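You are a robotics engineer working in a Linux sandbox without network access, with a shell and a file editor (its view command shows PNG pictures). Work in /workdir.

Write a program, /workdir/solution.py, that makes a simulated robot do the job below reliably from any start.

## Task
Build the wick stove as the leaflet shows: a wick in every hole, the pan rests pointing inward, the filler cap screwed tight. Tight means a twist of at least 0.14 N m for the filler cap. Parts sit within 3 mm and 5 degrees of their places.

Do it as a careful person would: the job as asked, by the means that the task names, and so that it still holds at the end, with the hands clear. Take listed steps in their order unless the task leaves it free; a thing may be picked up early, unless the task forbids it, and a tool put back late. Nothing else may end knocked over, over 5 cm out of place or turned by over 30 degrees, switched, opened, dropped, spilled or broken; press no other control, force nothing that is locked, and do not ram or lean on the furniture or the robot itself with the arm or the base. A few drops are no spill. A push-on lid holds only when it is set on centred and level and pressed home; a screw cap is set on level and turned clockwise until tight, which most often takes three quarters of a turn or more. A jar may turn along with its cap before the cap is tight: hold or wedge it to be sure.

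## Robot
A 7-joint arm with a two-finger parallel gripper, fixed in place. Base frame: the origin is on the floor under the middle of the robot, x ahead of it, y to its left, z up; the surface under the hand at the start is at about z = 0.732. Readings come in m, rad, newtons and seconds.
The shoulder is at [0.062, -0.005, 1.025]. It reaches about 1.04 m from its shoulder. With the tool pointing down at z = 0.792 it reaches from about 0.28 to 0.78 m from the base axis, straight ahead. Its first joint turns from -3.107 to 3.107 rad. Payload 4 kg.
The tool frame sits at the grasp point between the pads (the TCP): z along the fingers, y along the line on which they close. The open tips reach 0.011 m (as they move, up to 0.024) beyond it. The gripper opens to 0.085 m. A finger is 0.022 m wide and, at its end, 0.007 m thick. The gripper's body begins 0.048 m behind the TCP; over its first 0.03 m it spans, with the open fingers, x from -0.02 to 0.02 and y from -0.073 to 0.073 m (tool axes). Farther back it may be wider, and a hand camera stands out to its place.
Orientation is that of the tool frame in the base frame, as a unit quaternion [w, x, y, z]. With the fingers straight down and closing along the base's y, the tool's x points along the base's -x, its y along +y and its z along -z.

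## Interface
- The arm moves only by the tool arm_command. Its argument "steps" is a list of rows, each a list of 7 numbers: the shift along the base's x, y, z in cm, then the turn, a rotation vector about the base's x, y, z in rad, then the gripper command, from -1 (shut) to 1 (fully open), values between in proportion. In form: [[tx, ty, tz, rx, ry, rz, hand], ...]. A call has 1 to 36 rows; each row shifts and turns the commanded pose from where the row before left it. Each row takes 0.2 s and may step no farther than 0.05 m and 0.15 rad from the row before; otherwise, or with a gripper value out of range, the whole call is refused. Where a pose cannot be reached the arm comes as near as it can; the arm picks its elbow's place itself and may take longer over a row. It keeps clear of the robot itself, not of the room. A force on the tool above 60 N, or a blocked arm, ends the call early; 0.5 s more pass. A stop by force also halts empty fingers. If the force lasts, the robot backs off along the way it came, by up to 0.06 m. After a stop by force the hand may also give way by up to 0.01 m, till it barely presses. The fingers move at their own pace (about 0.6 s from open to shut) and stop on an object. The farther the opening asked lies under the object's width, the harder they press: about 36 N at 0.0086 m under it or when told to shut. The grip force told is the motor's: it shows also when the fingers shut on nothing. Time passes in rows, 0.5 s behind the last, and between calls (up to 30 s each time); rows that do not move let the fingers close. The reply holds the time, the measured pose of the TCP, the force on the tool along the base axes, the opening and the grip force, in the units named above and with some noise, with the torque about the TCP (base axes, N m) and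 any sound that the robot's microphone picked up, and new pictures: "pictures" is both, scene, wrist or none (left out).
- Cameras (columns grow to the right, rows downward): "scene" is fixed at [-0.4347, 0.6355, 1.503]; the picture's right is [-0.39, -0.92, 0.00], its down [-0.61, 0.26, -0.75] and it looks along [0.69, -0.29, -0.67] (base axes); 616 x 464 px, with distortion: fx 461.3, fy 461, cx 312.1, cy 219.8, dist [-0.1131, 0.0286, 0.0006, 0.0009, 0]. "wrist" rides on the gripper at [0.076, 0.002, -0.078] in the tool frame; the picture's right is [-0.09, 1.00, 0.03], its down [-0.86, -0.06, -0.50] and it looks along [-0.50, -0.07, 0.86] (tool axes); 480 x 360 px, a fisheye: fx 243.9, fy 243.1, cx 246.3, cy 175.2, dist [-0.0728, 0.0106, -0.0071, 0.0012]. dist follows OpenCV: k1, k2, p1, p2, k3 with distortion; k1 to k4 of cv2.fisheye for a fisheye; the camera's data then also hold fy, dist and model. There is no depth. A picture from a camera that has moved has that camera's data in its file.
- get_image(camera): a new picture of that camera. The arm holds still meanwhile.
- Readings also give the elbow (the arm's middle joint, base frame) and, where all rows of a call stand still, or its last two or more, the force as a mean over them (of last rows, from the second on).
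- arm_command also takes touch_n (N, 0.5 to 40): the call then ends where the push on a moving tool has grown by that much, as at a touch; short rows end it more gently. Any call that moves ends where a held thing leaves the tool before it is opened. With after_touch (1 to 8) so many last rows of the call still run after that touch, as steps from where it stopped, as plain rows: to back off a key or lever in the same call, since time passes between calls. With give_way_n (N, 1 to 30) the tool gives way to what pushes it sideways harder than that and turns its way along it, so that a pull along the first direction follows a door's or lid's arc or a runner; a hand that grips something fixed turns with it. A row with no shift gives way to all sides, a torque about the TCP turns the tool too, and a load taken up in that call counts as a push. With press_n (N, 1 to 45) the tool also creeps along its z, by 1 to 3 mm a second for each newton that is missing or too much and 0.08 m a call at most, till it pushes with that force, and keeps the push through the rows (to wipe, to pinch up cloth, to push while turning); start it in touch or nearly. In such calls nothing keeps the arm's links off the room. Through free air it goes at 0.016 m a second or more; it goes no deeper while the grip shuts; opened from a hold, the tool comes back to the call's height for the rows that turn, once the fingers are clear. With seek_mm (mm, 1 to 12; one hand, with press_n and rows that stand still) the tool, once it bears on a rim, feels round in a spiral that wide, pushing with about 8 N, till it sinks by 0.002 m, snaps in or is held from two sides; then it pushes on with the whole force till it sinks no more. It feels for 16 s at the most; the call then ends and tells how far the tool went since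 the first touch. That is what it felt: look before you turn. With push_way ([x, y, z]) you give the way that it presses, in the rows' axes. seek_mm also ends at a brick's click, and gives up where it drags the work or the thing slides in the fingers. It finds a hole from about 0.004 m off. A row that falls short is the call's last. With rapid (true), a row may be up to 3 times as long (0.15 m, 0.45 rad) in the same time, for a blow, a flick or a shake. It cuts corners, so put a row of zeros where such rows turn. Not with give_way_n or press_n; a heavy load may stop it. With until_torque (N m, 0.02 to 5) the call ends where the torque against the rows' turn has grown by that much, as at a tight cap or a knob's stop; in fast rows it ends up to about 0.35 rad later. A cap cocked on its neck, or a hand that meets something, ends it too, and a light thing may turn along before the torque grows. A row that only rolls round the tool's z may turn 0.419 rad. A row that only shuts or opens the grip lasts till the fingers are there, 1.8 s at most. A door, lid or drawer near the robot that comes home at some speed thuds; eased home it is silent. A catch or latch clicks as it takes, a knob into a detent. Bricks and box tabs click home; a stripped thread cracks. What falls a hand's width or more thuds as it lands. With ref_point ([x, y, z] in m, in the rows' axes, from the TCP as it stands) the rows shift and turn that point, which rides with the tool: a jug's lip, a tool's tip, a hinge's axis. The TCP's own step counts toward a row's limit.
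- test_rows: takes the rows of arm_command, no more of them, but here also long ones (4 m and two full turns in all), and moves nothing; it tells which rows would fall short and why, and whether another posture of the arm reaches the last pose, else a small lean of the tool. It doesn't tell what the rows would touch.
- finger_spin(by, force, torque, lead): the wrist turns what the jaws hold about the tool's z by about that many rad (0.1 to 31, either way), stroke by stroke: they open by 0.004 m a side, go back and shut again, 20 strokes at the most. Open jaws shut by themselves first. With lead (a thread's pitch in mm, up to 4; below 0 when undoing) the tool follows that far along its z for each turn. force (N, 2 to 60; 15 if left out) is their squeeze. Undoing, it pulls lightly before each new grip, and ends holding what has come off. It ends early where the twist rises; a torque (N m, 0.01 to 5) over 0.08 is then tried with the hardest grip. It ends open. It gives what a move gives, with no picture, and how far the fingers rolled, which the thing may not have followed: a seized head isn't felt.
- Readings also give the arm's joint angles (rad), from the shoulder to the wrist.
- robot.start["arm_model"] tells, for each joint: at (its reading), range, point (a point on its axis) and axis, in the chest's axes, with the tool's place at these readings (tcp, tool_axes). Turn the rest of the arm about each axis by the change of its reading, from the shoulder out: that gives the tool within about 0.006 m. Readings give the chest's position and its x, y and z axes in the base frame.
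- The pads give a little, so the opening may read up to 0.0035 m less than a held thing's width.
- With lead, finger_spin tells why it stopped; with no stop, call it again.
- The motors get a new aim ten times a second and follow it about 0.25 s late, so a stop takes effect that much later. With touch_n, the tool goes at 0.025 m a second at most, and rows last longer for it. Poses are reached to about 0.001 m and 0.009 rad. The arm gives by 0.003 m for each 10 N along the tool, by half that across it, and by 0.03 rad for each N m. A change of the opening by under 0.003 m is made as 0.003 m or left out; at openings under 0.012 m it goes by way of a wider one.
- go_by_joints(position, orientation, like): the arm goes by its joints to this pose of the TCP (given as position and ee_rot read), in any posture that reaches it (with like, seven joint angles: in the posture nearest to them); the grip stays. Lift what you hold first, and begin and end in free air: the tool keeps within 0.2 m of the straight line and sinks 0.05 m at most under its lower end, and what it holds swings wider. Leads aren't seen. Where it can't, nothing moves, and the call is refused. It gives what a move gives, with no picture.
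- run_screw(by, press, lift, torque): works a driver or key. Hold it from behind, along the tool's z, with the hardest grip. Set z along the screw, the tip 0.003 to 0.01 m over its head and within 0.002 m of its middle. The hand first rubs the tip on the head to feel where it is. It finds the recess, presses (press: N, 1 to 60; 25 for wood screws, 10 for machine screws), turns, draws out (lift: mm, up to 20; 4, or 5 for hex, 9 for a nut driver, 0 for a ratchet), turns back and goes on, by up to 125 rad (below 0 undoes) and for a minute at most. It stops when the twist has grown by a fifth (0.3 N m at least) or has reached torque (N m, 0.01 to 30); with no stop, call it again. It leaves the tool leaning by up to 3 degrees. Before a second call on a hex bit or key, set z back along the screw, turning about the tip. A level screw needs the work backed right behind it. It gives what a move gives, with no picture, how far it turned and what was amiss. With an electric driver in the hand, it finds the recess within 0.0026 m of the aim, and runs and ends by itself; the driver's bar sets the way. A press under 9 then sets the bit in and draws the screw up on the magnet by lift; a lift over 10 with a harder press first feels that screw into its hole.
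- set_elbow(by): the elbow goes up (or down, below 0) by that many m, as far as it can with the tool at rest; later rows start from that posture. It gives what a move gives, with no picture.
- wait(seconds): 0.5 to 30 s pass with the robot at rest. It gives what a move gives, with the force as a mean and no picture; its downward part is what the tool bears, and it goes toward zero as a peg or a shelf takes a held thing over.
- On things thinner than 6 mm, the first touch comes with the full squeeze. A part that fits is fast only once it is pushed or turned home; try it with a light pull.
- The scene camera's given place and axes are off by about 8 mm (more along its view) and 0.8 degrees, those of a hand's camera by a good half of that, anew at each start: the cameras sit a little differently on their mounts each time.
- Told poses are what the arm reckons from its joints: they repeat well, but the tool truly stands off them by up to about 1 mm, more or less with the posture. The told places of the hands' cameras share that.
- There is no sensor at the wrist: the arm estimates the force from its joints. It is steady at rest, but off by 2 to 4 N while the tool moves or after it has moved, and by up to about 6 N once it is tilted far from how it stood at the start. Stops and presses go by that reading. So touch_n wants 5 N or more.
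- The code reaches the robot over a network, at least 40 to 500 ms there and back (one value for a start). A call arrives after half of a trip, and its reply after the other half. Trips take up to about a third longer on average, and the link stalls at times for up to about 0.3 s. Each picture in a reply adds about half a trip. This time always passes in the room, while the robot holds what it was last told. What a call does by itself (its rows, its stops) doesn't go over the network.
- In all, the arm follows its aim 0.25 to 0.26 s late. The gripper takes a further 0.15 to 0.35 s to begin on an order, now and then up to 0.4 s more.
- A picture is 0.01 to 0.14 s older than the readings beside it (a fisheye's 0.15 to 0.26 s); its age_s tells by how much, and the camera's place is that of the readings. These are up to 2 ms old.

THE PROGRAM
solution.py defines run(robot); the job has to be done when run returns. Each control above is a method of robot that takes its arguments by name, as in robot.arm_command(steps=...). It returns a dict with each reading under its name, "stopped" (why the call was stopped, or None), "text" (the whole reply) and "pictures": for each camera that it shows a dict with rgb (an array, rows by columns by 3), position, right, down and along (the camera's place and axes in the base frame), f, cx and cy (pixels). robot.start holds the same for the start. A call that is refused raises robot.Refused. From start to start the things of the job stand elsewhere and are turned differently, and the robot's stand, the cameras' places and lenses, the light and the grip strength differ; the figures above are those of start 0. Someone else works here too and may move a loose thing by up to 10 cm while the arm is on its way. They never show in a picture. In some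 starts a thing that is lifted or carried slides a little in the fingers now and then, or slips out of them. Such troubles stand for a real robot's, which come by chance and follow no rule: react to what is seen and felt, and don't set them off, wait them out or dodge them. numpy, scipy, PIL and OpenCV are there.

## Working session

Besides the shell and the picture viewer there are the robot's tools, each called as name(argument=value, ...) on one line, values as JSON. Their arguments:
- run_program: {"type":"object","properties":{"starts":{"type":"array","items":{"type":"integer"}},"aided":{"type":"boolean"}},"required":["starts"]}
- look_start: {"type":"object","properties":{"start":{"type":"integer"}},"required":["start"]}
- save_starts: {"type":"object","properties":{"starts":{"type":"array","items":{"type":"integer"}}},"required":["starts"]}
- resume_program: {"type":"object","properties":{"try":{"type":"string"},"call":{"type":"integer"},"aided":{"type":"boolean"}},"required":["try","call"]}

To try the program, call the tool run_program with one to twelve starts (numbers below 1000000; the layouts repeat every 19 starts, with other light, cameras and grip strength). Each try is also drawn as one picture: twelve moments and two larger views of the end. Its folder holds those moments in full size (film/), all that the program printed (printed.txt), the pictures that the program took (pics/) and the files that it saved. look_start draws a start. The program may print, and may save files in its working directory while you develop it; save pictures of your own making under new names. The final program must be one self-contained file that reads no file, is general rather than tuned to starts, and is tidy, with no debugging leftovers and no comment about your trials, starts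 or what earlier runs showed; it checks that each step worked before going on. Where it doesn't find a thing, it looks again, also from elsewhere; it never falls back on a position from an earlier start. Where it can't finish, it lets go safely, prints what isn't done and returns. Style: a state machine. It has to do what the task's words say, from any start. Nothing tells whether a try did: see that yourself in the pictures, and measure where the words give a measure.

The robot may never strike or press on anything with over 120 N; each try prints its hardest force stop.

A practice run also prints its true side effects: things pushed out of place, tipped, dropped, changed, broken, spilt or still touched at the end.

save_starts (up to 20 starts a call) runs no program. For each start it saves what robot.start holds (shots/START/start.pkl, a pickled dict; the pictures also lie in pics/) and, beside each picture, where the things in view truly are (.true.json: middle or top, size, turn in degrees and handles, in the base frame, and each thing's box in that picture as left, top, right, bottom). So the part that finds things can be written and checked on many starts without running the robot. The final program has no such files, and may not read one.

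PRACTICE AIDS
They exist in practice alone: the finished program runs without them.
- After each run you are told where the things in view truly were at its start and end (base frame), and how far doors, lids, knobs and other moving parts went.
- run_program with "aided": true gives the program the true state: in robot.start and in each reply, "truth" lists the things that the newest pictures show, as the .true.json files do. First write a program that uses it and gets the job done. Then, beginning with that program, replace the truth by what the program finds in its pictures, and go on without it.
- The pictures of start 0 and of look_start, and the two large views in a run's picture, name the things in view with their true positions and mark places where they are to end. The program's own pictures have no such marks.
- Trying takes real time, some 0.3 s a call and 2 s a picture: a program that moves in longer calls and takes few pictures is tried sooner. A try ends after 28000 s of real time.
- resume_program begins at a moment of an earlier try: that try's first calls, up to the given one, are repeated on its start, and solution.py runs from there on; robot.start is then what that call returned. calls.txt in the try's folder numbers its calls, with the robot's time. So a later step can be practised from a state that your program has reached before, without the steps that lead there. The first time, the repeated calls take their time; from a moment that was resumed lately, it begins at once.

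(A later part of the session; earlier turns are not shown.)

```bash
cd /workdir && cat src/c_shape.py src/d_find.py
```

```text
# ---------------------------------------------------------------- shapes

def strokes(a, b, spacing=0.004):
    """Points along the line from a to b, each with the line's direction."""
    a, b = np.asarray(a, float), np.asarray(b, float)
    length = np.linalg.norm(b - a)
    count = int(np.clip(length / spacing, 2, 16))
    points = a + (b - a) * ((np.arange(count) + 0.5) / count)[:, None]
    return np.hstack([points, np.tile((b - a) / length, (count, 1))])


class Ring:
    """An upright tube, a cylinder where it has no inner radius, or a mere circle where it has no height."""

    def __init__(self, outer, bottom, top, inner=0.0, at=(0, 0, 0), rims=None):
        self.outer, self.bottom, self.top, self.inner, self.at = outer, bottom, top, inner, np.array(at)
        self.rims = rims or {(r, z) for r in (outer, inner) for z in (bottom, top) if r}

    def distance(self, points):
        r = np.hypot(points[..., 0] - self.at[0], points[..., 1] - self.at[1])
        across = np.maximum(r - self.outer, self.inner - r) if self.inner else r - self.outer
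        along = np.maximum(points[..., 2] - self.top, self.bottom - points[..., 2])
        return np.where((across > 0) & (along > 0), np.hypot(across, along), np.maximum(across, along))

    def edges(self, eye):
        rows = []
        for radius, z in self.rims:
            angles = np.linspace(0, 2 * np.pi, int(np.clip(radius / 0.0007, 12, 56)), endpoint=False)
            rows.append(np.hstack([self.at + radius * heading(angles) + UP * z, heading(angles + np.pi / 2)]))
        away = level_distance(eye, self.at)
        if self.top - self.bottom > 0.005 and away > 1.3 * self.outer + 0.1 * abs(eye[2] - self.top):
            for side in (-1, 1):
                flank = self.at + self.outer * heading(bearing(eye - self.at) + side * np.arccos(self.outer / away))
                rows.append(strokes(flank + UP * self.bottom, flank + UP * self.top))
        return np.vstack(rows)


class Tube(Ring):
    """A thin wall with a rolled bead at either end."""

    def __init__(self, radius, height, bead):
        super().__init__(radius + 0.0002, bead, height - bead, radius - 0.002)
        self.radius, self.bead, self.rims = radius, bead, [(radius, self.bottom), (radius, self.top)]

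    def edges(self, eye):
        rows = super().edges(eye)
        rims, flanks = rows[rows[:, 5] == 0], rows[rows[:, 5] != 0]
        aside = np.cross(rims[:, 3:], eye - rims[:, :3])
        aside = np.hstack([self.bead * aside / np.linalg.norm(aside, axis=1, keepdims=True), 0 * aside])
        return np.vstack([rims + aside, rims - aside, flanks])


class Slab:
    """A dark, flat piece: convex corners (x, z), counterclockwise, and a thickness along y."""

    def __init__(self, corners, thickness, yaw=0.0):
        self.corners, self.half, self.axes = np.array(corners), thickness / 2, turn(UP * yaw)
        sides = np.roll(self.corners, -1, 0) - self.corners
        self.normals = sides[:, ::-1] * [1, -1] / np.linalg.norm(sides, axis=1, keepdims=True)
        self.offsets = (self.normals * self.corners).sum(1)

    def distance(self, points):
        points = points @ self.axes
        return np.maximum((points[..., ::2] @ self.normals.T - self.offsets).max(-1), np.abs(points[..., 1]) - self.half)

    def edges(self, eye):
        front, back = (np.insert(self.corners, 1, y, 1) @ self.axes.T for y in (-self.half, self.half))
        pairs = [*zip(front, np.roll(front, 1, 0)), *zip(back, np.roll(back, 1, 0)), *zip(front, back)]
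        return np.vstack([strokes(a, b) for a, b in pairs])


class Thing:
    """Something on the bench: its kind and where it is."""

    def __init__(self, kind, pose):
        self.kind, self.pose = kind, pose

    def distance(self, points):
        return self.kind.distance(self.pose.local(points))

    @property
    def middle(self):
        return self.pose.apply(UP * self.kind.height / 2)


class Kind:
    """A kind of thing: its pieces, the rim (radius, height) that gives it away, and spots of a telling colour.

    Where it waits in a rack, foot is the height of its lower end and rack that of the rack's top.
    """

    def __init__(self, name, pieces, radius, height, rim=None, tint=None, spots=(), foot=0.0, rack=0.0):
        self.name, self.pieces, self.radius, self.height, self.rim = name, pieces, radius, height, rim
        self.tint, self.spots, self.foot, self.rack = tint, np.array(spots), foot, rack

    def distance(self, points):
        return np.min([piece.distance(points) for piece in self.pieces], 0)

    def outline(self, pose, eye, others=()):
        """The edges that show from eye: points and directions, in the thing's own frame."""
        eye = pose.local(eye)
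        rows = [piece.edges(eye) for piece in self.pieces]
        dark = np.concatenate([np.full(len(r), isinstance(piece, Slab)) for r, piece in zip(rows, self.pieces)])
        rows = np.vstack(rows)
        rays = eye - rows[:, :3]
        rays /= np.linalg.norm(rays, axis=1, keepdims=True)
        for piece in self.pieces:
            if isinstance(piece, Slab):
                keep = ~dark | (piece.distance(rows[:, :3] - 0.001 * rays) > -1e-5)
                rows, rays, dark = rows[keep], rays[keep], dark[keep]
        paths = rows[:, None, :3] + rays[:, None] * np.arange(0.001, 0.16, 0.002)[:, None]
        shown = np.ones(len(rows), bool)
        for piece in self.pieces:
            if isinstance(piece, Slab) or piece.top > piece.bottom:
                shown[shown] = piece.distance(paths[shown]).min(1) > -2e-5
        paths = pose.apply(paths)
        for other in others:
            near = shown & (level_distance(paths[:, ::8], other.middle).min(1) < other.kind.radius + 0.02)
            if near.any():
                shown[near] = other.distance(paths[near]).min(1) > -0.0005
        return rows[shown, :3], rows[shown, 3:]


def darkness(rgb):
    return np.clip((0.8 - rgb.mean(-1)) / 0.25, 0, 1) * (1 - greenness(100 * rgb))


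def brassiness(rgb):
    return np.clip((0.72 - rgb[..., 2] / (rgb[..., :2].mean(-1) + 0.02)) / 0.2, 0, 1) * (rgb[..., 0] > 0.85 * rgb[..., 1])


def redness(rgb):
    return np.clip(((rgb[..., 0] - rgb[..., 1]) / (rgb[..., 0] + 0.05) - 0.15) / 0.2, 0, 1)


def circle(radius, z, count=8):
    return radius * heading(np.arange(count) * 2 * np.pi / count) + UP * z


def box(x0, x1, z0, z1):
    return [(x0, z0), (x1, z0), (x1, z1), (x0, z1)]


TANK = Kind("tank", [
    Ring(0.114, 0, 0.0485, rims=[(0.114, 0.0485)]),
    Ring(0.0625, 0.050, 0.061, rims=[(0.0625, 0.061), (0.0645, 0.050)]),
    Ring(0.0435, 0.061, 0.070, rims=[(0.0435, 0.070), (0.046, 0.062)]),
    Ring(0.0228, 0.070, 0.080, rims=[(0.0228, 0.080), (0.0252, 0.071)]),
    Ring(0.011, 0.050, NECK_TOP, at=FITTING_RING * heading(0.0), rims=[(0.011, NECK_TOP), (0.007, NECK_TOP)]),
    *(Ring(HOLE_RADIUS, PLATE[1], PLATE[1], at=place) for place in circle(HOLE_RING, 0)),
    *(Slab(box(FITTING_RING - 0.011, FITTING_RING + 0.011, 0.050, SOCKET_TOP), 0.011, a) for a in SOCKET_ANGLES)],
    0.114, 0.080)
CAP = Kind("filler cap", [Ring(0.015, 0, 0.015, rims=[(0.0143, 0.016), (0.015, 0)])],
           0.015, 0.016, (0.0143, 0.016), brassiness, circle(0.009, 0.016))
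WICK = Kind("wick", [Ring(0.004, 0.0505, 0.058), Ring(0.0058, 0.028, 0.0505), Ring(0.004, 0, 0.028)],
            0.006, 0.058, (0.004, 0.058), brassiness, circle(0.004, 0.036, 6), foot=0.006, rack=0.034)
WIDE = Kind("wide sleeve", [Tube(0.0473, 0.085, 0.0007)], 0.0485, 0.085, (0.047, 0.085))
NARROW = Kind("narrow sleeve", [Tube(0.0268, 0.090, 0.0007)], 0.028, 0.090, (0.0265, 0.090))
SHIELD = Kind("wind shield", [Tube(0.0667, 0.095, 0.0008)],
              0.0675, 0.095, (0.0665, 0.095), redness, circle(0.066, 0.05, 16))
SPREADER = Kind("flame spreader", [Ring(0.007, 0.011, 0.0245), Ring(0.030, 0.008, 0.011), Ring(0.025, 0, 0.008)],
                0.030, 0.025, (0.030, 0.011), darkness, circle(0.02, 0.011))
REST = Kind("pan rest", [Slab(box(-0.0075, 0.0075, 0, 0.143), 0.005),
                         Slab([(0.0075, 0.125), (0.0505, 0.135), (0.0505, 0.143), (0, 0.143), (0, 0.125)], 0.005)],
            0.051, 0.143, None, darkness,
            [(0, 0, z) for z in np.linspace(0.04, 0.135, 8)] + [(x, 0, 0.139) for x in np.linspace(0.01, 0.047, 6)],
            foot=0.0045, rack=0.031)
BOTTLE = Kind("bottle", [Ring(0.012, 0.085, 0.109, rims=[(0.012, 0.109)]), Ring(0.0195, 0, 0.085, rims=[(0.0195, 0)])],
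              0.02, 0.109, (0.012, 0.109), brassiness, circle(0.007, 0.109))
RACK = Kind("rack", [Ring(0.04, 0, 0.03)], 0.04, 0.03)


# ---------------------------------------------------------------- matching shapes to pictures

class Match:
    """Rates poses of a thing, close to a first guess, by how well its edges lie on those in the pictures."""

    def __init__(self, kind, pose, shots, others=(), floor=0.0):
        self.kind, self.pose, self.views, self.share = kind, pose, [], 0.0
        for shot in shots:
            if not shot.shows(pose.apply(circle(kind.radius, kind.height))).any():
                continue
            points, along = kind.outline(pose, shot.camera.p, others)
            uv = shot.project(pose.apply(points))
            step = shot.project(pose.apply(points + 0.001 * along)) - uv
            length = np.linalg.norm(step, axis=-1)
            keep = shot.shows(pose.apply(points)) & (pose.apply(points)[:, 2] > floor)
            if keep.sum() >= 8:
                self.share += keep.sum() / (pose.apply(points)[:, 2] > floor).sum()
                x, y = (step / length[:, None])[keep].T
                self.views.append((shot, points[keep], np.stack([y * y, -2 * x * y, x * x], -1), length[keep] / length.max()))
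        self.weight = sum(weights.sum() for *_, weights in self.views)

    def rate(self, shifts, spins, pivot):
        """Scores from 0 to 1 for the guess turned about pivot by each of spins, and shifted."""
        total = np.zeros(len(shifts))
        for shot, points, across, weights in self.views:
            moved = (self.pose.apply(points) - pivot) @ spins.transpose(0, 2, 1) + (pivot + shifts)[:, None]
            tensor = sample(shot.edges, shot.project(moved))
            strength = 2 * (tensor[..., :3] * across).sum(-1) - tensor[..., 0] - tensor[..., 2]
            total += np.sqrt(np.maximum(strength, 0)) @ weights
        return total / (self.weight + 1e-9)

    def best(self, freedom, pivot=None, rounds=8, count=120, caution=0.002):
        """The best pose and its score. Each row of freedom is a likely move: a shift and a rotation vector."""
        pivot = self.pose.apply(UP * self.kind.height) if pivot is None else pivot
        random = np.random.default_rng(0)
        mean, spread = np.zeros(len(freedom)), np.eye(len(freedom))
        for _ in range(rounds):
            tries = np.vstack([mean, random.multivariate_normal(mean, spread, count)])
            moves = tries @ freedom
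            scores = self.rate(moves[:, :3], turn(moves[:, 3:]), pivot)
            order = np.argsort(caution * (tries ** 2).sum(1) - scores)
            mean, elite = tries[order[:3]].mean(0), tries[order[:count // 8]]
            spread = 0.8 * np.cov(elite.T) + 0.2 * spread
        move = moves[order[0]]
        R = turn(move[3:])
        return Pose(pivot + R @ (self.pose.p - pivot) + move[:3], R @ self.pose.R), scores[order[0]]


def freedom(level, height=0.0, lean=0.0, yaw=0.0):
    sizes = np.array([level, level, height, lean, lean, yaw])
    return np.diag(sizes)[sizes > 0]


def peaks(score, count, apart):
    """The indices of the highest values that lie at least so many cells apart."""
    score, found = score.astype(np.float32), []
    for _ in range(count):
        found.append(np.unravel_index(score.argmax(), score.shape))
        cv2.circle(score, (int(found[-1][1]), int(found[-1][0])), int(apart), -9.0, -1)
    return found


def rim_guesses(shot, radius, centre, half, count):
    """Likely middles of a level circle that lies on centre's level and within half of it."""
    step = float(np.clip(radius / 6, 0.0008, 0.0016))
    grid = level_grid(centre, half + radius, step)
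    rgb, seen = shot.colours(grid)
    xx, xy, yy = np.moveaxis(edge_tensor(rgb) * seen[..., None], -1, 0)
    kernel = disc_kernel(radius - step, radius + step, step)
    angle = 2 * bearing(level_grid(np.zeros(3), len(kernel) // 2, 1))
    score = (cv2.filter2D(xx - yy, -1, kernel * np.cos(angle), borderType=cv2.BORDER_CONSTANT)
             + cv2.filter2D(2 * xy, -1, kernel * np.sin(angle), borderType=cv2.BORDER_CONSTANT))
    return [(score[i], grid[i]) for i in peaks(score, count, max(radius, 0.012) / step)]
# ---------------------------------------------------------------- finding things

def tint_of(kind, pose, shots):
    """How well the colours on the thing agree with its kind, from 0 to 1."""
    if kind.tint is None:
        return 1.0
    values = [kind.tint(rgb / shot.grey_level)[seen] for shot in shots for rgb, seen in [shot.colours(pose.apply(kind.spots))]]
    return np.concatenate(values + [[0.5]]).mean()


def round_guesses(kind, shots, centre, half, count):
    """Poses at which a round thing may stand, on centre's level."""
    guesses = []
    for shot in shots:
        middle, span = (centre, half) if half < 0.3 else (at_height(shot.camera.p, centre[2]), 0.33)
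        guesses += rim_guesses(shot, kind.rim[0], middle + UP * kind.rim[1], span, count)
    guesses.sort(key=lambda guess: -guess[0])
    kept = []
    for _, place in guesses:
        if all(level_distance(place, pose.p) > 0.004 for pose in kept):
            kept.append(upright(place - UP * kind.rim[1]))
    return kept


def rest_guesses(shots, centre, half, count):
    """Poses at which a pan rest may stand: a thin, dark post with a dark arm at its top."""
    thin = []
    for shot in shots:
        light = np.log(blur(shot.rgb.max(2), 0.7) + 5)
        darker = cv2.morphologyEx(light, cv2.MORPH_BLACKHAT, np.ones((31, 31), np.uint8))
        thin.append(blur(np.clip(darker / 0.3 - 0.4, 0, 1) * darkness(shot.rgb / shot.grey_level), 1.0))

    def votes(points):
        total = seen = 0
        for shot, image in zip(shots, thin):
            uv = shot.project(points)
            weight = sample(shot.clear, uv) * (level_distance(points, shot.camera.p) < 0.35)
            misses = ((1 - sample(image, uv)) * weight).mean(-1)
            total, seen = total + weight.mean(-1) - 2 * misses, seen + weight.mean(-1)
        return total / (seen + 1)

    step = 0.003
    grid = level_grid(centre, half, step)
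    posts = votes(grid[..., None, :] + UP * np.linspace(0.04, 0.135, 5)[:, None])
    yaws = np.arange(0, 360, 5) * DEG
    leaning = np.array([turn(UP * yaw) @ turn([0, 1.5 * DEG, 0]) for yaw in yaws])
    guesses = []
    for index in peaks(posts, count, 0.02 / step):
        feet = level_grid(grid[index], 0.008, 0.002).reshape(-1, 1, 1, 3)
        score = votes(feet + REST.spots @ leaning.transpose(0, 2, 1))
        i, j = np.unravel_index(score.argmax(), score.shape)
        guesses.append(Pose(feet[i, 0, 0], leaning[j]))
    return guesses


def find(kind, shots, centre, half, count, others=()):
    """Things of this kind that stand within half of centre, a point on the bench: (rating, thing), the best first."""
    base, floor = centre + UP * kind.foot, centre[2] + kind.rack - 0.001
    if kind is REST:
        guesses, free = rest_guesses(shots, base, half, 4 * count), freedom(0.0015, 0, 0.01, 0.05)
    else:
        guesses, free = round_guesses(kind, shots, base, half, count), freedom(0.0015)
    found = []
    for guess in guesses:
        near = [shot for shot in shots if level_distance(shot.camera.p, guess.p) < 0.3]
        match = Match(kind, guess, near, others, floor)
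        if match.views:
            pose, score = match.best(free, rounds=5, count=64)
            trust = match.share / (match.share + 0.4) * (1 + 0.4 / len(shots))
            found.append((score * trust * (0.6 + 0.4 * tint_of(kind, pose, near)), Thing(kind, pose)))
    kept = []
    for rating, thing in sorted(found, key=lambda pair: -pair[0]):
        if all(level_distance(thing.pose.p, other.pose.p) > min(2 * kind.radius, 0.03) for _, other in kept):
            kept.append((rating, thing))
    return kept
```

```bash
cd /workdir && cat src/e_arm.py src/f_plan.py
```

```text
# ---------------------------------------------------------------- the arm

class Arm:
    """Moves the tool between poses and keeps the newest readings."""

    def __init__(self, robot):
        self.robot = robot
        self.shoulder = np.array(robot.start["chest position"]) + robot.start["arm_model"]["point"][1]
        self.mount, self.white = np.zeros(6), np.ones(3)
        self.pivot = np.zeros(3)     # in the tool frame: what stays on its way when the tool has to lean
        self.opening = FULL_GAP
        self.take(robot.start)

    def take(self, reply):
        self.reply, self.pose, self.gap = reply, tool_pose(reply), reply["finger_gap"]
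        return reply

    def azimuth(self, point):
        return bearing(np.asarray(point) - self.shoulder)

    def stretch(self, pose):
        return np.linalg.norm(pose.p - WRIST * pose.R[:, 2] - self.shoulder)

    def twist(self, pose):
        """The last joint's angle, near enough: 0 with the camera on the far side, +-pi at its ends."""
        return wrap(yaw_of(pose.R) - self.azimuth(pose.p - WRIST * pose.R[:, 2]) - np.pi)

    def allowed(self, point, yaw):
        """The yaw nearest to this one that keeps the last joint off its ends, with the tool above point."""
        far = self.azimuth(point) + np.pi
        return far + np.clip(wrap(yaw - far), -150 * DEG, 150 * DEG)

    def within_reach(self, pose, pivot=None):
        """The pose, leaned outward about a pivot as far as it takes to reach it."""
        pivot = pose.apply(self.pivot) if pivot is None else pivot
        axis = heading(self.azimuth(pivot) - np.pi / 2)
        for lean in np.arange(0, 60, 0.5) * DEG:
            R = turn(axis * lean)
            leaned = Pose(pivot + R @ (pose.p - pivot), R @ pose.R)
            if self.stretch(leaned) <= REACH:
                return leaned
        raise Trouble("a pose is out of reach")

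    def send(self, rows, **options):
        hand = float(np.clip(2 * self.opening / FULL_GAP - 1, -1, 1))
        steps = [[float(v) for v in row] + [hand] for row in rows]
        options.setdefault("pictures", "none")
        return self.take(self.robot.arm_command(steps=steps, **options))

    def rest(self, rows, **options):
        return self.send(np.zeros((rows, 6)), **options)

    def grip(self, opening):
        self.opening = opening
        return self.rest(4)

    def rows_through(self, poses):
        chain = [self.pose] + poses
        return [np.r_[(b.p - a.p) * 100, turn_vector(b.R @ a.R.T)] for a, b in zip(chain, chain[1:])]

    def line(self, goal, step=0.02, **options):
        """One call along the straight line to goal. Tells why it stopped early, if it did."""
        shift, spin = goal.p - self.pose.p, turn_vector(goal.R @ self.pose.R.T)
        count = int(np.clip(np.ceil(max(np.linalg.norm(shift) / step, np.linalg.norm(spin) / 0.1)), 1, 36))
        return self.send([np.r_[shift * 100, spin] / count] * count, **options)["stopped"]

    def settle(self, goal, within=0.0005):
        """Small moves until the tool stands at goal."""
        for _ in range(3):
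            if (np.linalg.norm((goal.p - self.pose.p) * [1, 1, 0.5]) < within
                    and np.linalg.norm(turn_vector(goal.R @ self.pose.R.T)) < 0.006):
                break
            if self.line(goal):
                raise Trouble("the arm was stopped: " + self.reply["stopped"])

    def sweep(self, start, twist, goal):
        """Poses on the way round the shoulder, with the wrist turning the way that its range allows."""
        def describe(pose, twist):
            azimuth, yaw = self.azimuth(pose.p), yaw_of(pose.R)
            relative = twist + wrap(yaw - azimuth - np.pi - twist)
            lean = turn_vector(turn(-UP * azimuth) @ pose.R @ pointing_down(yaw).T @ turn(UP * azimuth))
            return np.r_[azimuth, level_distance(pose.p, self.shoulder), pose.p[2], relative, lean]
        a, b = describe(start, twist), describe(goal, self.twist(goal))
        span = max(np.linalg.norm((b - a)[:3] * [max(a[1], b[1]), 1, 1]) / 0.01,
                   (abs((b - a)[0] + (b - a)[3]) + np.linalg.norm((b - a)[4:])) / 0.03)
        poses = []
        for t in np.linspace(0, 1, int(span) + 2)[1:]:
            azimuth, radius, z, relative, *lean = a + (b - a) * t
            R = turn(UP * azimuth) @ turn(lean) @ pointing_down(relative + np.pi)
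            poses.append(self.within_reach(Pose(at_height(self.shoulder + radius * heading(azimuth), z), R)))
        return poses

    def route(self, goal, height):
        """Closely spaced poses: up to height, round to above goal, and down to it."""
        twist = self.twist(self.pose)
        twist += 2 * np.pi * round((self.reply["joint angles"][6] - twist) / (2 * np.pi))
        top = max(height, min(self.pose.p[2], goal.p[2]))
        first, second = self.pose.raised_to(max(top, self.pose.p[2])), goal.raised_to(max(top, goal.p[2]))
        up = [self.within_reach(self.pose.raised_to(z)) for z in np.arange(self.pose.p[2], first.p[2], 0.01)[1:]]
        down = [self.within_reach(goal.raised_to(z)) for z in np.arange(goal.p[2], second.p[2], 0.01)[::-1]]
        return up, self.sweep(first, twist, second), down

    def follow(self, route):
        poses, last = [], self.pose
        for leg in route:
            for pose, following in zip(leg, leg[1:] + [None]):
                if (following is None or np.linalg.norm(following.p - last.p) > 0.042
                        or np.linalg.norm(turn_vector(following.R @ last.R.T)) > 0.135):
                    poses.append(pose)
                    last = pose
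        while poses:
            if not self.near(poses[0]):
                self.line(poses[0])
            stopped = self.send(self.rows_through(poses[:36]))["stopped"]
            if stopped:
                raise Trouble("the arm was stopped: " + stopped)
            poses = poses[36:]
        if not self.near(last, 0.006, 0.04):
            self.line(last)
            if not self.near(last, 0.01, 0.06):
                raise Trouble("the arm fell short")

    def near(self, pose, distance=0.049, angle=0.147):
        return (np.linalg.norm(pose.p - self.pose.p) < distance
                and np.linalg.norm(turn_vector(pose.R @ self.pose.R.T)) < angle)

    def view(self, target, aim, yaw, pitch=0.0, roll=0.0):
        """The tool's pose that has target at aim, a point in the tool frame."""
        R = pointing_down(yaw, pitch, roll)
        return self.within_reach(Pose(target - R @ aim, R), target)

    def shoot(self):
        """A picture by the hand's camera, once the hand is at rest."""
        reply = self.rest(1, pictures="wrist")
        return Shot(reply["pictures"]["wrist"], self.pose, self.gap, self.white).correct(self.mount)


# ---------------------------------------------------------------- the steps, and how to hold their parts

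@dataclass
class Hold:
    """A way for the fingers to take a kind of part, in the part's frame."""
    width: float                     # the opening with the part between the pads
    opening: float                   # on the way in
    release: float                   # on the way out
    low: float                       # the height of the fingertips' lowest corner
    inset: float                     # from the fingertips' end to the middle of the contact
    places: tuple = ((0, 0),)        # where that middle may lie: (x, y)
    yaws: tuple = (0,)
    cost: float = 0.0


HOLDS = {CAP: [Hold(0.030, 0.048, 0.040, 0.004, 0.006)],
         WICK: [Hold(0.012, 0.028, 0.018, 0.0405, 0.006)],
         WIDE: [Hold(0.0035, 0.018, 0.014, 0.063, 0.010, ((0, -0.0468), (0, 0.0468)))],
         NARROW: [Hold(0.056, 0.072, 0.064, 0.071, 0.009)],
         SPREADER: [Hold(0.014, 0.032, 0.026, 0.013, 0.006)],
         SHIELD: [Hold(0.003, 0.018, 0.012, 0.077, 0.009, ((0, -0.066), (0, 0.066)))],
         REST: [Hold(0.005, 0.022, 0.018, 0.107, 0.018, yaws=(0, np.pi)),
                Hold(0.058, 0.074, 0.068, 0.119, 0.014, ((0.0215, 0),), (np.pi / 2, -np.pi / 2), cost=2.0)]}


@dataclass
class Grip:
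    """A hold at one slant of the fingers, with the tool's pose in the part's frame."""
    hold: Hold
    pitch: float
    pose: Pose

    @property
    def cost(self):
        return self.hold.cost + 2.5 * abs(self.pitch) + 2 * self.pitch ** 2


@dataclass
class Step:
    """A part and its seat in the tank's frame."""
    name: str
    kind: Kind
    seat: Pose
    entry: float         # how far above its seat the part meets the tank
    hover: float         # how far above its seat it is lined up


def leaflet():
    return [Step("filler cap", CAP, upright(FITTING_RING * heading(0.0) + UP * 0.0614), 0.0046, 0.020),
            *(Step(f"wick {i + 1}", WICK, upright(place), 0.028, 0.040) for i, place in enumerate(circle(HOLE_RING, 0.042))),
            Step("wide sleeve", WIDE, upright(UP * 0.062), 0.008, 0.048),
            Step("narrow sleeve", NARROW, upright(UP * 0.070), 0.010, 0.087),
            Step("flame spreader", SPREADER, upright(UP * 0.152), 0.008, 0.022),
            Step("wind shield", SHIELD, upright(UP * 0.050), 0.012, 0.075),
            *(Step(f"pan rest {i + 1}", REST, upright(FITTING_RING * heading(angle) + UP * 0.051, angle + np.pi), 0.027, 0.040)
              for i, angle in enumerate(SOCKET_ANGLES))]


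def grips(kind):
    """All the ways to hold a part, the plainest first."""
    found = []
    for hold in HOLDS[kind]:
        for pitch, yaw, place in product(np.arange(-40, 41, 5) * DEG, hold.yaws, hold.places):
            R = pointing_down(yaw, pitch)
            contact = np.array([*place, hold.low + 0.011 * abs(np.sin(pitch)) + hold.inset * np.cos(pitch)])
            found.append(Grip(hold, pitch, Pose(contact - (tip_reach(hold.width) - hold.inset) * R[:, 2], R)))
    return sorted(found, key=lambda grip: grip.cost)


def turns(kind):
    """The turns about its axis that leave a part as it is."""
    return [upright(np.zeros(3), yaw) for yaw in ([0] if kind is REST else np.arange(0, 360, 15) * DEG)]


@cache
def hand_points(gap):
    """Points all over the hand, in the tool frame."""
    points = []
    for limits in hand_boxes(gap).reshape(-1, 3, 2):
        spacing = 0.007 if limits[2, 1] > -0.02 else 0.013
        grid = np.stack(np.meshgrid(*(np.linspace(a, b, int((b - a) / spacing) + 2) for a, b in limits)), -1)
        points.append(grid[((grid == limits[:, 0]) | (grid == limits[:, 1])).any(-1)])
    return np.vstack(points)


def body_points(kind):
    """Points on the edges of a part, in its own frame."""
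    return np.vstack([piece.edges(np.array([1.0, 0, 0]))[:, :3] for piece in kind.pieces])


def clearances(points, things):
    """How near each thing comes to the points; what is far away counts as 0.05."""
    gaps = np.full(len(things), 0.05)
    for i, thing in enumerate(things):
        size = np.hypot(thing.kind.radius, thing.kind.height / 2) + 0.03
        near = points[((points - thing.middle) ** 2).sum(1) < size ** 2]
        gaps[i] = thing.distance(near).min(initial=0.05)
    return gaps
```

```bash
cd /workdir && cat src/g_job.py src/y_debug.py
```

```text
# ---------------------------------------------------------------- the bench

class Bench:
    """What is known of the things on the bench."""

    def __init__(self, tank):
        self.tank = Thing(TANK, tank)
        self.loose = []      # parts that wait, and what stands about
        self.fitted = []     # (kind, pose in the tank's frame)

    @property
    def level(self):
        return self.tank.pose.p[2]

    def stove(self):
        return [self.tank] + [Thing(kind, self.tank.pose @ pose) for kind, pose in self.fitted]

    def things(self, without=None):
        return self.stove() + [thing for thing in self.loose if thing is not without]

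    def is_free(self, thing, without=None):
        """Whether thing can be where it seems to be, with the things that are known."""
        for other in self.things(without):
            same = other.kind is thing.kind
            apart = min(2 * thing.kind.radius, 0.03) if same else 0.7 * max(thing.kind.radius, other.kind.radius)
            if other.kind is not RACK and level_distance(thing.pose.p, other.pose.p) < apart:
                return False
        return True


# ---------------------------------------------------------------- the job

class State(Enum):
    CALIBRATE = auto()
    SURVEY = auto()
    CHOOSE = auto()
    LOCATE = auto()
    PICK = auto()
    CARRY = auto()
    SEAT = auto()
    TIGHTEN = auto()
    RELEASE = auto()
    INSPECT = auto()
    RECOVER = auto()
    FINISH = auto()
    DONE = auto()


class Job:
    """The state machine: each state is a method that returns the next state."""

    def __init__(self, robot):
        self.robot, self.arm = robot, Arm(robot)
        self.bench = None
        self.steps = leaflet()
        self.part = None     # the thing to be fitted next
        self.held = None     # its pose in the tool frame, while it is held
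        self.troubles, self.again = 0, set()

    def run(self):
        state = State.CALIBRATE
        while state is not State.DONE:
            try:
                state = getattr(self, state.name.lower())()
            except (Trouble, self.robot.Refused) as trouble:
                print(f"{self.step.name}, {state.name.lower()}: {trouble}")
                self.failed = state
                state = State.RECOVER if self.troubles < 6 else State.DONE
        if self.steps:
            print("Not done: " + ", ".join(step.name for step in self.steps))

    @property
    def step(self):
        return self.steps[0]

    @property
    def hold(self):
        return self.grip.hold

    @property
    def seat_pose(self):
        return self.bench.tank.pose @ self.step.seat

    # ------------------------------------------------------------ moving and looking

    def go(self, goal):
        """Takes the tool to goal, as low as the things on the way allow."""
        arm = self.arm
        points = hand_points(round(arm.gap, 3))[::2]
        arm.pivot = np.zeros(3)
        if self.held:
            points = np.vstack([points, self.held.apply(body_points(self.step.kind))])
            arm.pivot = self.held.p
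        things = self.bench.things() if self.bench else []
        far = level_distance(goal.p, arm.pose.p) > 0.12
        floor = (self.bench.level if self.bench else BENCH_GUESS) + (0.12 if far else 0.02)
        for height in min(goal.p[2], arm.pose.p[2]) + np.arange(0, 0.4, 0.02):
            route = arm.route(goal, height)
            swept = (pose.apply(points) for pose in route[1][::-2])
            if all(p[:, 2].min() > floor and clearances(p, things).min(initial=1) > 0.02 for p in swept):
                break
        arm.follow(route)

    def look(self, target, distance, yaw, pitch=0.0):
        """A picture of target from about so far beyond the TCP."""
        self.go(self.arm.view(target, np.array([0.015, 0, distance]), self.arm.allowed(target, yaw), pitch))
        return self.arm.shoot()

    def stance_cost(self, tool, gap, rise, things):
        """How awkward it is to stand at tool and to rise from there; infinite where the hand cannot."""
        arm = self.arm
        stretch = max(arm.stretch(tool), arm.stretch(tool.shifted(UP * rise)))
        twist = abs(arm.twist(tool))
        points = tool.apply(hand_points(gap))
        if stretch > REACH or twist > 162 * DEG or points[:, 2].min() < self.bench.level + 0.002:
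            return np.inf
        gaps = clearances(points, things)
        if gaps.min() < 0.001:
            return np.inf
        tight = np.clip(1 - gaps / 0.025, 0, None) ** 2
        return 2 * tight.max() + 0.3 * tight.sum() + max(stretch - REACH + 0.015, 0) * 60 + 0.1 * twist

    def best_stance(self, pose, grip, gap, rise, things):
        """The cost and the tool's pose of the best way to stand at a part with this grip."""
        tools = [pose @ spin @ grip for spin in turns(self.step.kind)]
        return min(((self.stance_cost(tool, gap, rise, things), tool) for tool in tools), key=lambda pair: pair[0])

    def plan(self, part, step):
        """The grip that suits both the part's place and its seat: its cost, the grip, and the tool's pose."""
        things, best = self.bench.things(without=part), (np.inf, None, None)
        seat, rise = self.bench.tank.pose @ step.seat, max(part.kind.rack - part.kind.foot + 0.008, 0.03)
        for grip in grips(part.kind):
            cost = grip.cost
            if cost < best[0]:
                cost += self.best_stance(seat, grip.pose, grip.hold.width + 0.005, step.hover, things)[0]
            if cost < best[0]:
                picking, tool = self.best_stance(part.pose, grip.pose, grip.hold.opening, rise, things)
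                cost += picking
            if cost < best[0]:
                best = (cost, grip, tool)
        return best

    def measure_tank(self, shots, others=()):
        """Brings the tank's pose up to date. Tells whether the pictures show it near where it was."""
        tank = self.bench.tank
        match = Match(TANK, tank.pose, shots, self.bench.things()[1:] + list(others))
        if match.weight < 60:
            return False
        pose, score = match.best(freedom(0.0015, yaw=0.015))
        note("tank", pose, score, match.weight)
        if score > 0.4:
            tank.pose = pose
        return score > 0.4

    def find_tank(self):
        """Looks for the tank from above, near where it was."""
        tank = self.bench.tank
        for side in (90, -90, 180):
            shot = self.look(tank.pose.p + UP * 0.05, 0.26 + 0.14 * bool(self.held), self.arm.azimuth(tank.pose.p) + side * DEG)
            if self.measure_tank([shot]):
                return
            (_, centre), = rim_guesses(shot, BODY[0], tank.pose.p + UP * 0.0485, 0.13, 1)
            was, tank.pose = tank.pose, face_neck([shot], upright(at_height(centre, self.bench.level)), 2 * DEG)
            if self.measure_tank([shot]):
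                return
            tank.pose = was
        raise Trouble("the tank is not to be seen")

    # ------------------------------------------------------------ getting to know the bench

    def calibrate(self):
        """Finds the tank, and by its holes the bench's height and the error of the camera's mount."""
        arm = self.arm
        scene = Shot(self.robot.get_image(camera="scene")["pictures"]["scene"])
        spot = spot_tank(scene, np.array([0.35, 0.35, BENCH_GUESS + BODY[1]]), 0.5)
        if spot is None:
            raise Trouble("the tank is not to be seen")
        azimuth, tank, mount, shots, sightings, miss = arm.azimuth(spot), None, np.zeros(6), [], [], 1.0
        for side, aim, pitch, roll in [(-30, (0.03, 0, 0.22), 0, 0), (-60, (0.01, 0, 0.13), 0, 0),
                                       (-110, (0.04, 0, 0.14), -25, 0), (-150, (0.03, 0.06, 0.13), 0, 0),
                                       (-195, (0.03, 0, 0.15), 20, 0), (-240, (0.03, -0.06, 0.13), 0, 0),
                                       (-280, (0.03, 0, 0.15), 0, -22), (-320, (0.06, 0, 0.13), 0, 0)]:
            self.go(arm.view(spot + UP * 0.02, np.array(aim), azimuth + side * DEG, pitch * DEG, roll * DEG))
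            shot = arm.shoot().correct(mount)
            shots.append(shot)
            if tank is None:
                spot = spot_tank(shot, spot, 0.13)
                tank = spot is not None and match_holes(shot, upright(spot - UP * BODY[1]), 0.02)
            here = tank and match_holes(shot, tank, 0.015)
            if not here:
                raise Trouble("the tank's holes are not to be seen")
            seen = hole_sightings(shot, here)
            if seen:
                sightings.append((shot, seen))
            if len(sightings) > 1:
                mount, tank, miss = fit_mount(sightings, tank, mount)
        if len(sightings) < 5 or miss > 0.4:
            raise Trouble("the views of the tank do not agree")
        tank = face_neck([shot.correct(mount) for shot in shots], tank, 45 * DEG)
        grey = np.median(np.vstack([shot.colours(tank.apply(circle(0.055, SEAT[1], 36)))[0] for shot in shots]), 0)
        arm.mount, arm.white, self.bench = mount, grey / grey.mean(), Bench(tank)
        note("cal", tank, miss)
        return State.SURVEY

    def survey(self):
        """Goes over the whole bench and lists what stands on it."""
        arm, bench = self.arm, self.bench
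        arm.grip(FULL_GAP)
        middle, shots = arm.azimuth(bench.tank.pose.p), []
        for azimuth in middle + np.arange(-52, 54, 15) * DEG:
            place = at_height(arm.shoulder + 0.58 * heading(azimuth), bench.level + 0.30)
            self.go(arm.within_reach(Pose(place, pointing_down(azimuth + np.pi / 2, -8 * DEG)), place))
            shots.append(arm.shoot())
        bench.loose = []
        for kind in (SHIELD, WIDE, NARROW, REST, SPREADER, BOTTLE, CAP, WICK):
            wanted = 4 if kind is BOTTLE else sum(step.kind is kind for step in self.steps)
            for rating, thing in find(kind, shots, bench.tank.pose.p, 0.55, wanted + 3) if wanted else []:
                if wanted and rating > (0.25 if kind is WICK else 0.33) and bench.is_free(thing):
                    note("survey " + kind.name, thing.pose, rating, kind=kind)
                    bench.loose.append(thing)
                    wanted -= 1
                    if kind.rack:
                        bench.loose.append(Thing(RACK, upright(at_height(thing.pose.p, bench.level))))
        return State.CHOOSE

    # ------------------------------------------------------------ one part

    def choose(self):
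        """Picks out the part for the next step."""
        if not self.steps:
            return State.FINISH
        parts = [thing for thing in self.bench.loose if thing.kind is self.step.kind]
        if not parts:
            raise Trouble("no such part is known")
        self.part = min(parts, key=lambda part: level_distance(part.pose.p, self.arm.shoulder))
        if self.step.kind is REST:
            costs = [[min(self.plan(part, step)[0], 99) for part in parts] for step in self.steps[:len(parts)]]
            self.part = parts[linear_sum_assignment(costs)[1][0]]
        return State.LOCATE

    def locate(self):
        """Looks at the part from close by, last from right above the grip."""
        arm, bench, part = self.arm, self.bench, self.part
        cost, self.grip, tool = self.plan(part, self.step)
        if tool is None:
            raise Trouble("the hand cannot get at the part")
        note("plan", tool, cost, self.grip.pitch / DEG, self.grip.hold.width)
        spin = (part.pose.inverse() @ tool @ self.grip.pose.inverse()).yaw
        shots = []
        arm.grip(max(self.hold.opening, 0.05))
        if part.kind is REST:
            shots.append(self.look(part.pose.apply([0.01, 0, 0.10]), 0.13, yaw_of(tool.R) + 60 * DEG))
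        self.go(arm.within_reach(tool.shifted(UP * 0.055), tool.p))
        shots.append(arm.shoot())
        others = bench.things(without=part)
        match = Match(part.kind, part.pose, shots, others, bench.level + part.kind.rack - 0.001)
        pose, score = match.best(freedom(0.002, 0.0005, 0.015, 0.03) if part.kind is REST else freedom(0.002), rounds=12)
        note("locate", pose, score, match.weight, kind=part.kind)
        if score < 0.36:
            raise Trouble("the part is not where it was")
        part.pose = pose
        self.stance = pose @ upright(np.zeros(3), spin) @ self.grip.pose
        return State.PICK

    def pick(self):
        arm, part = self.arm, self.part
        arm.grip(self.hold.opening)
        above = self.stance.shifted(UP * (part.kind.height - self.hold.low + 0.006))
        arm.line(above)
        arm.settle(above)
        if arm.line(self.stance, step=0.005, touch_n=8):
            raise Trouble("the fingers met something on the way down")
        arm.settle(self.stance)
        arm.grip(0.0)
        self.bench.loose.remove(part)
        self.held = self.grip.pose.inverse()
        self.check_grip()
        self.track([arm.shoot()])
        arm.line(self.stance.shifted(UP * max(part.kind.rack - part.kind.foot + 0.008, 0.02)), step=0.008)
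        self.check_grip()
        self.track([arm.shoot()])
        return State.CARRY

    def check_grip(self):
        if not -0.0025 < self.arm.gap - self.hold.width < 0.002 or self.arm.gap < 0.001:
            raise Trouble("the part is not in the fingers")

    def track(self, shots):
        """Brings the part's pose in the hand up to date, where the picture shows that it has slid."""
        tool, kind = self.arm.pose, self.step.kind
        pose = tool @ self.held
        match = Match(kind, pose, shots, self.bench.things())
        axes = np.kron(np.eye(2), tool.R.T)
        pad = tool.apply([0, 0, tip_reach(self.hold.width) - self.hold.inset])
        _, still = match.best(np.diag([0.0003, 0.0003, 0.0003, 0.003, 0.003, 0.003]) @ axes, pad, rounds=4, caution=0.02)
        slid, score = match.best(np.diag([0.001, 0.0003, 0.003, 0.003, 0.05, 0.003]) @ axes, pad, rounds=12, count=240)
        note("track", pose, still, kind=kind)
        note("track2", slid, score, *(tool.R.T @ (slid.p - pose.p) * 1000), (tool.R.T @ turn_vector(slid.R @ pose.R.T))[1] / DEG, kind=kind)

    def carry(self):
        """Brings the part over its seat, and looks at both until they are in line."""
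        arm, kind = self.arm, self.step.kind
        cost, tool = self.best_stance(self.seat_pose, self.held.inverse(), self.hold.width + 0.004, self.step.hover, self.bench.things())
        if cost == np.inf:
            raise Trouble("the hand cannot get at the seat")
        self.spin = upright(np.zeros(3), (self.seat_pose.inverse() @ tool @ self.held).yaw)
        self.go(self.over_seat(self.step.hover))
        for _ in range(3):
            self.check_grip()
            shot = arm.shoot()
            self.track([shot])
            if not self.measure_tank([shot], [Thing(kind, arm.pose @ self.held)]):
                self.find_tank()
                self.go(self.over_seat(self.step.hover))
            elif arm.near(self.over_seat(self.step.hover), 0.003, 0.02):
                return State.SEAT
            else:
                arm.line(self.over_seat(self.step.hover))
        raise Trouble("the part does not line up with its seat")

    def over_seat(self, height):
        """The tool's pose that holds the part so far above its seat."""
        return (self.seat_pose @ self.spin @ self.held.inverse()).shifted(UP * height)

    def above_seat(self):
        return (self.arm.pose @ self.held).p[2] - self.seat_pose.p[2]

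    def seat(self):
        """Lowers the part until it touches, and feels for the way in where it stands on a rim."""
        arm, step = self.arm, self.step
        arm.settle(self.over_seat(step.hover))
        stopped = arm.line(self.over_seat(step.entry + 0.005), step=0.005, touch_n=6)
        if not stopped:
            arm.settle(self.over_seat(step.entry + 0.005))
            arm.line(self.over_seat(-0.004), step=0.002, touch_n=6)
        note("touch", arm.pose, self.above_seat() * 1000)
        if self.above_seat() > 0.55 * step.entry:
            arm.shoot()
        if self.above_seat() > 0.55 * step.entry:
            arm.rest(4, press_n=10, seek_mm=4, push_way=[0, 0, -1])
            note("seek", arm.pose, self.above_seat() * 1000)
        if self.above_seat() > 0.55 * step.entry:
            raise Trouble("the part does not go in")
        if step.kind is CAP:
            return State.TIGHTEN
        arm.rest(5, press_n=12, push_way=[0, 0, -1])
        note("press", arm.pose, self.above_seat() * 1000)
        return State.RELEASE

    def sector(self, place):
        """Where the hand has most room to turn above place: the yaw to begin at, and how far it may go clockwise."""
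        yaws = self.arm.azimuth(place) - np.arange(30, 335, 5) * DEG
        points, things = hand_points(0.045), self.bench.things()[1:]
        gaps = np.array([clearances(Pose(place, pointing_down(yaw)).apply(points), things).min() for yaw in yaws])
        options = [(min(gaps[i:i + n + 1].min(), 0.025) * n ** 0.5 - 0.002 * abs(wrap(yaws[i] - yaw_of(self.arm.pose.R))), i, n)
                   for n in (3, 6, 9, 12, 16, 20, 24) for i in range(len(yaws) - n)]
        _, i, n = max(options)
        return yaws[i], n * 5 * DEG

    def tighten(self):
        """Screws the cap down in strokes, within the sector where the hand has room."""
        arm = self.arm
        place = (self.seat_pose @ grips(CAP)[0].pose).p
        yaw, stroke = self.sector(place - UP * 0.009)
        note("stroke", arm.pose, stroke / DEG)
        arm.grip(self.hold.opening)
        self.held = None
        self.go(Pose(place + UP * 0.025, pointing_down(yaw)))
        arm.settle(Pose(place + UP * 0.025, pointing_down(yaw)))
        arm.shoot()
        arm.line(Pose(place, pointing_down(yaw)), step=0.008, touch_n=8)
        turned = 0.0
        while turned < 30:
            arm.settle(Pose(at_height(place, arm.pose.p[2]), pointing_down(yaw)), 0.0006)
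            reply = arm.take(self.robot.finger_spin(by=stroke, force=20, torque=0.22, lead=2.7))
            turned += abs(reply["fingers rolled"])
            arm.opening = arm.gap
            if reply["stopped"]:
                break
            back = (yaw - yaw_of(arm.pose.R)) % (2 * np.pi)
            arm.send([[0, 0, 0, 0, 0, back / 6]] * 6)
        note("tight", arm.pose, turned, (arm.pose.p[2] - place[2]) * 1000)
        self.step.seat = self.step.seat.raised_to(0.0526)
        return State.RELEASE

    def release(self):
        arm = self.arm
        if self.step.kind is not CAP:
            arm.line(arm.pose.shifted(UP * 0.002))
            arm.grip(self.hold.release)
        self.held, arm.pivot = None, np.zeros(3)
        arm.line(arm.pose.shifted(UP * (self.step.kind.height - self.hold.low + 0.005)), step=0.008)
        return State.INSPECT

    def inspect(self):
        """Looks from two sides whether the part sits in its place."""
        arm, bench, step = self.arm, self.bench, self.step
        bench.fitted.append((step.kind, step.seat))
        arm.opening = 0.06
        target, yaw = self.seat_pose.apply(UP * step.kind.height), yaw_of(arm.pose.R)
        shots = [self.look(target, 0.10, yaw + side * DEG) for side in (0, 80)]
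        self.measure_tank(shots)
        match = Match(step.kind, self.seat_pose, shots, bench.stove()[:-1])
        pose, score = match.best(freedom(0.001, 0.002, 0.015, 0.03 * (step.kind is REST)), rounds=12)
        top = self.seat_pose.local(pose.apply(UP * step.kind.height)) - UP * step.kind.height
        note("inspect", pose, score, *(top * 1000), pose.tilt / DEG, kind=step.kind)
        self.steps.pop(0)
        return State.CHOOSE

    def recover(self):
        arm = self.arm
        self.troubles += 1
        if self.bench is None:
            return State.CALIBRATE
        arm.shoot()
        if self.held and arm.gap > 0.001:
            arm.grip(self.hold.release)
        self.held = None
        arm.line(arm.within_reach(arm.pose.shifted(UP * 0.08)))
        arm.shoot()
        if self.failed not in (State.LOCATE, State.CHOOSE) or self.step.name in self.again:
            self.bench.fitted.append((self.step.kind, self.step.seat))
            self.steps.pop(0)
        else:
            self.again.add(self.step.name)
        return State.SURVEY if self.steps else State.FINISH

    def finish(self):
        self.go(self.arm.within_reach(self.arm.pose.raised_to(self.bench.level + 0.33)))
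        return State.DONE


def run(robot):
    Job(robot).run()


# ---- development hooks
import pickle as _pk, sys as _sys, traceback as _tb, time as _tm
_LOG, _CALLS, _NOTES, _JOB, _TRUTH, _N = [], [], [], [None], [[]], [0]
_shoot, _run, _take, _init = Arm.shoot, run, Arm.take, Job.__init__
_NAMES = {'tank': 'stove tank', 'wick': 'stove wick', 'wide sleeve': 'wide flame sleeve', 'narrow sleeve': 'narrow flame sleeve'}
def _stack(n):
    f = _sys._getframe(2); names = []
    while f and len(names) < n and f.f_code.co_name != 'run':
        names.append(f.f_code.co_name); f = f.f_back
    return "/".join(names)
def _pp(p): return None if p is None else (p.p.copy(), p.R.copy())
def _init2(self, robot):
    _JOB[0] = self; _init(self, robot)
def _shoot2(self):
    s = _shoot(self); j = _JOB[0]
    r = dict(self.reply); r["tag"] = _stack(4); r["mount"] = self.mount.copy(); r["white"] = self.white.copy()
    pic = dict(r["pictures"]["wrist"]); pic["rgb"] = cv2.imencode(".png", pic["rgb"])[1]; r["pictures"] = {"wrist": pic}
    r["step"] = j.steps[0].name if j.steps else ""; r["held"] = _pp(j.held); r["call"] = _N[0]
    r["things"] = [(t.kind.name, _pp(t.pose)) for t in j.bench.things()] if j.bench else []
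    _TRUTH[0] = r.get("truth") or []
    _LOG.append(r)
    _CALLS.append(f"   shot {len(_LOG)-1} {r['tag']}")
    return s
def _take2(self, r):
    extra = [l for l in r['text'].split('\n') if l.split(':')[0] not in ('time_s','position','ee_rot','ft_force','mean force','torque','finger_gap','grip_force','joint angles','elbow','chest position','chest axes',"joints allow a turn about the tool's z of")]
    _CALLS.append(f"{_N[0]} t{r['time_s']} {_stack(5)} {r['position']} F{r.get('mean force', r['ft_force'])} T{r['torque']} gap {r['finger_gap']} j7 {r['joint angles'][6]} {' '.join(extra)[:260]}")
    _N[0] += 1
    return _take(self, r)
def note(tag, pose, *vals, kind=None):
    j = _JOB[0]; err = ""
    kind = kind or (TANK if tag in ("tank", "cal") else None)
    T = _TRUTH[0]
    if isinstance(T, dict): T = T.get("things") or sum([v.get("things", []) if isinstance(v, dict) else v for v in T.values()], [])
    if kind:
        c = pose.apply([0.0215 if kind is REST else 0, 0, kind.height / 2])
        T = [t for t in T if t["name"] == _NAMES.get(kind.name, kind.name) and "centre" in t]
        if T:
            t = min(T, key=lambda t: np.linalg.norm(c - t["centre"]))
            err = " err " + " ".join(f"{x:.1f}" for x in (c - t["centre"]) * 1000) + f" tilt {pose.tilt/DEG:.1f}/{t['tilt']}"
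            if kind in (TANK, REST): err += f" yaw {wrap(pose.yaw - (t['yaw'] + (-90 if kind is TANK else 180)) * DEG) / DEG:.1f}"
    line = f"{j.steps[0].name if j.steps else ''}: {tag} s{len(_LOG)-1} c{_N[0]} " + " ".join(f"{v:.2f}" for v in vals) + err
    _CALLS.append("   # " + line); _NOTES.append(line)
Arm.shoot, Arm.take, Job.__init__ = _shoot2, _take2, _init2
_print = print
def print(*a, **k):
    line = ">> " + " ".join(str(x) for x in a)
    _CALLS.append("   " + line); _NOTES.append(line + f" s{len(_LOG)-1} c{_N[0]}"); _print(*a, **k)
def run(robot):
    t0 = _tm.process_time()
    try:
        _run(robot)
    except Exception:
        print(_tb.format_exc()[-900:])
    finally:
        _NOTES.append(f"cpu {_tm.process_time() - t0:.0f}")
        _pk.dump((None, _LOG), open("log.pkl", "wb"))
        open("trace.txt", "w").write("\n".join(_CALLS) + "\n")
        open("notes.txt", "w").write("\n".join(_NOTES) + "\n")
```

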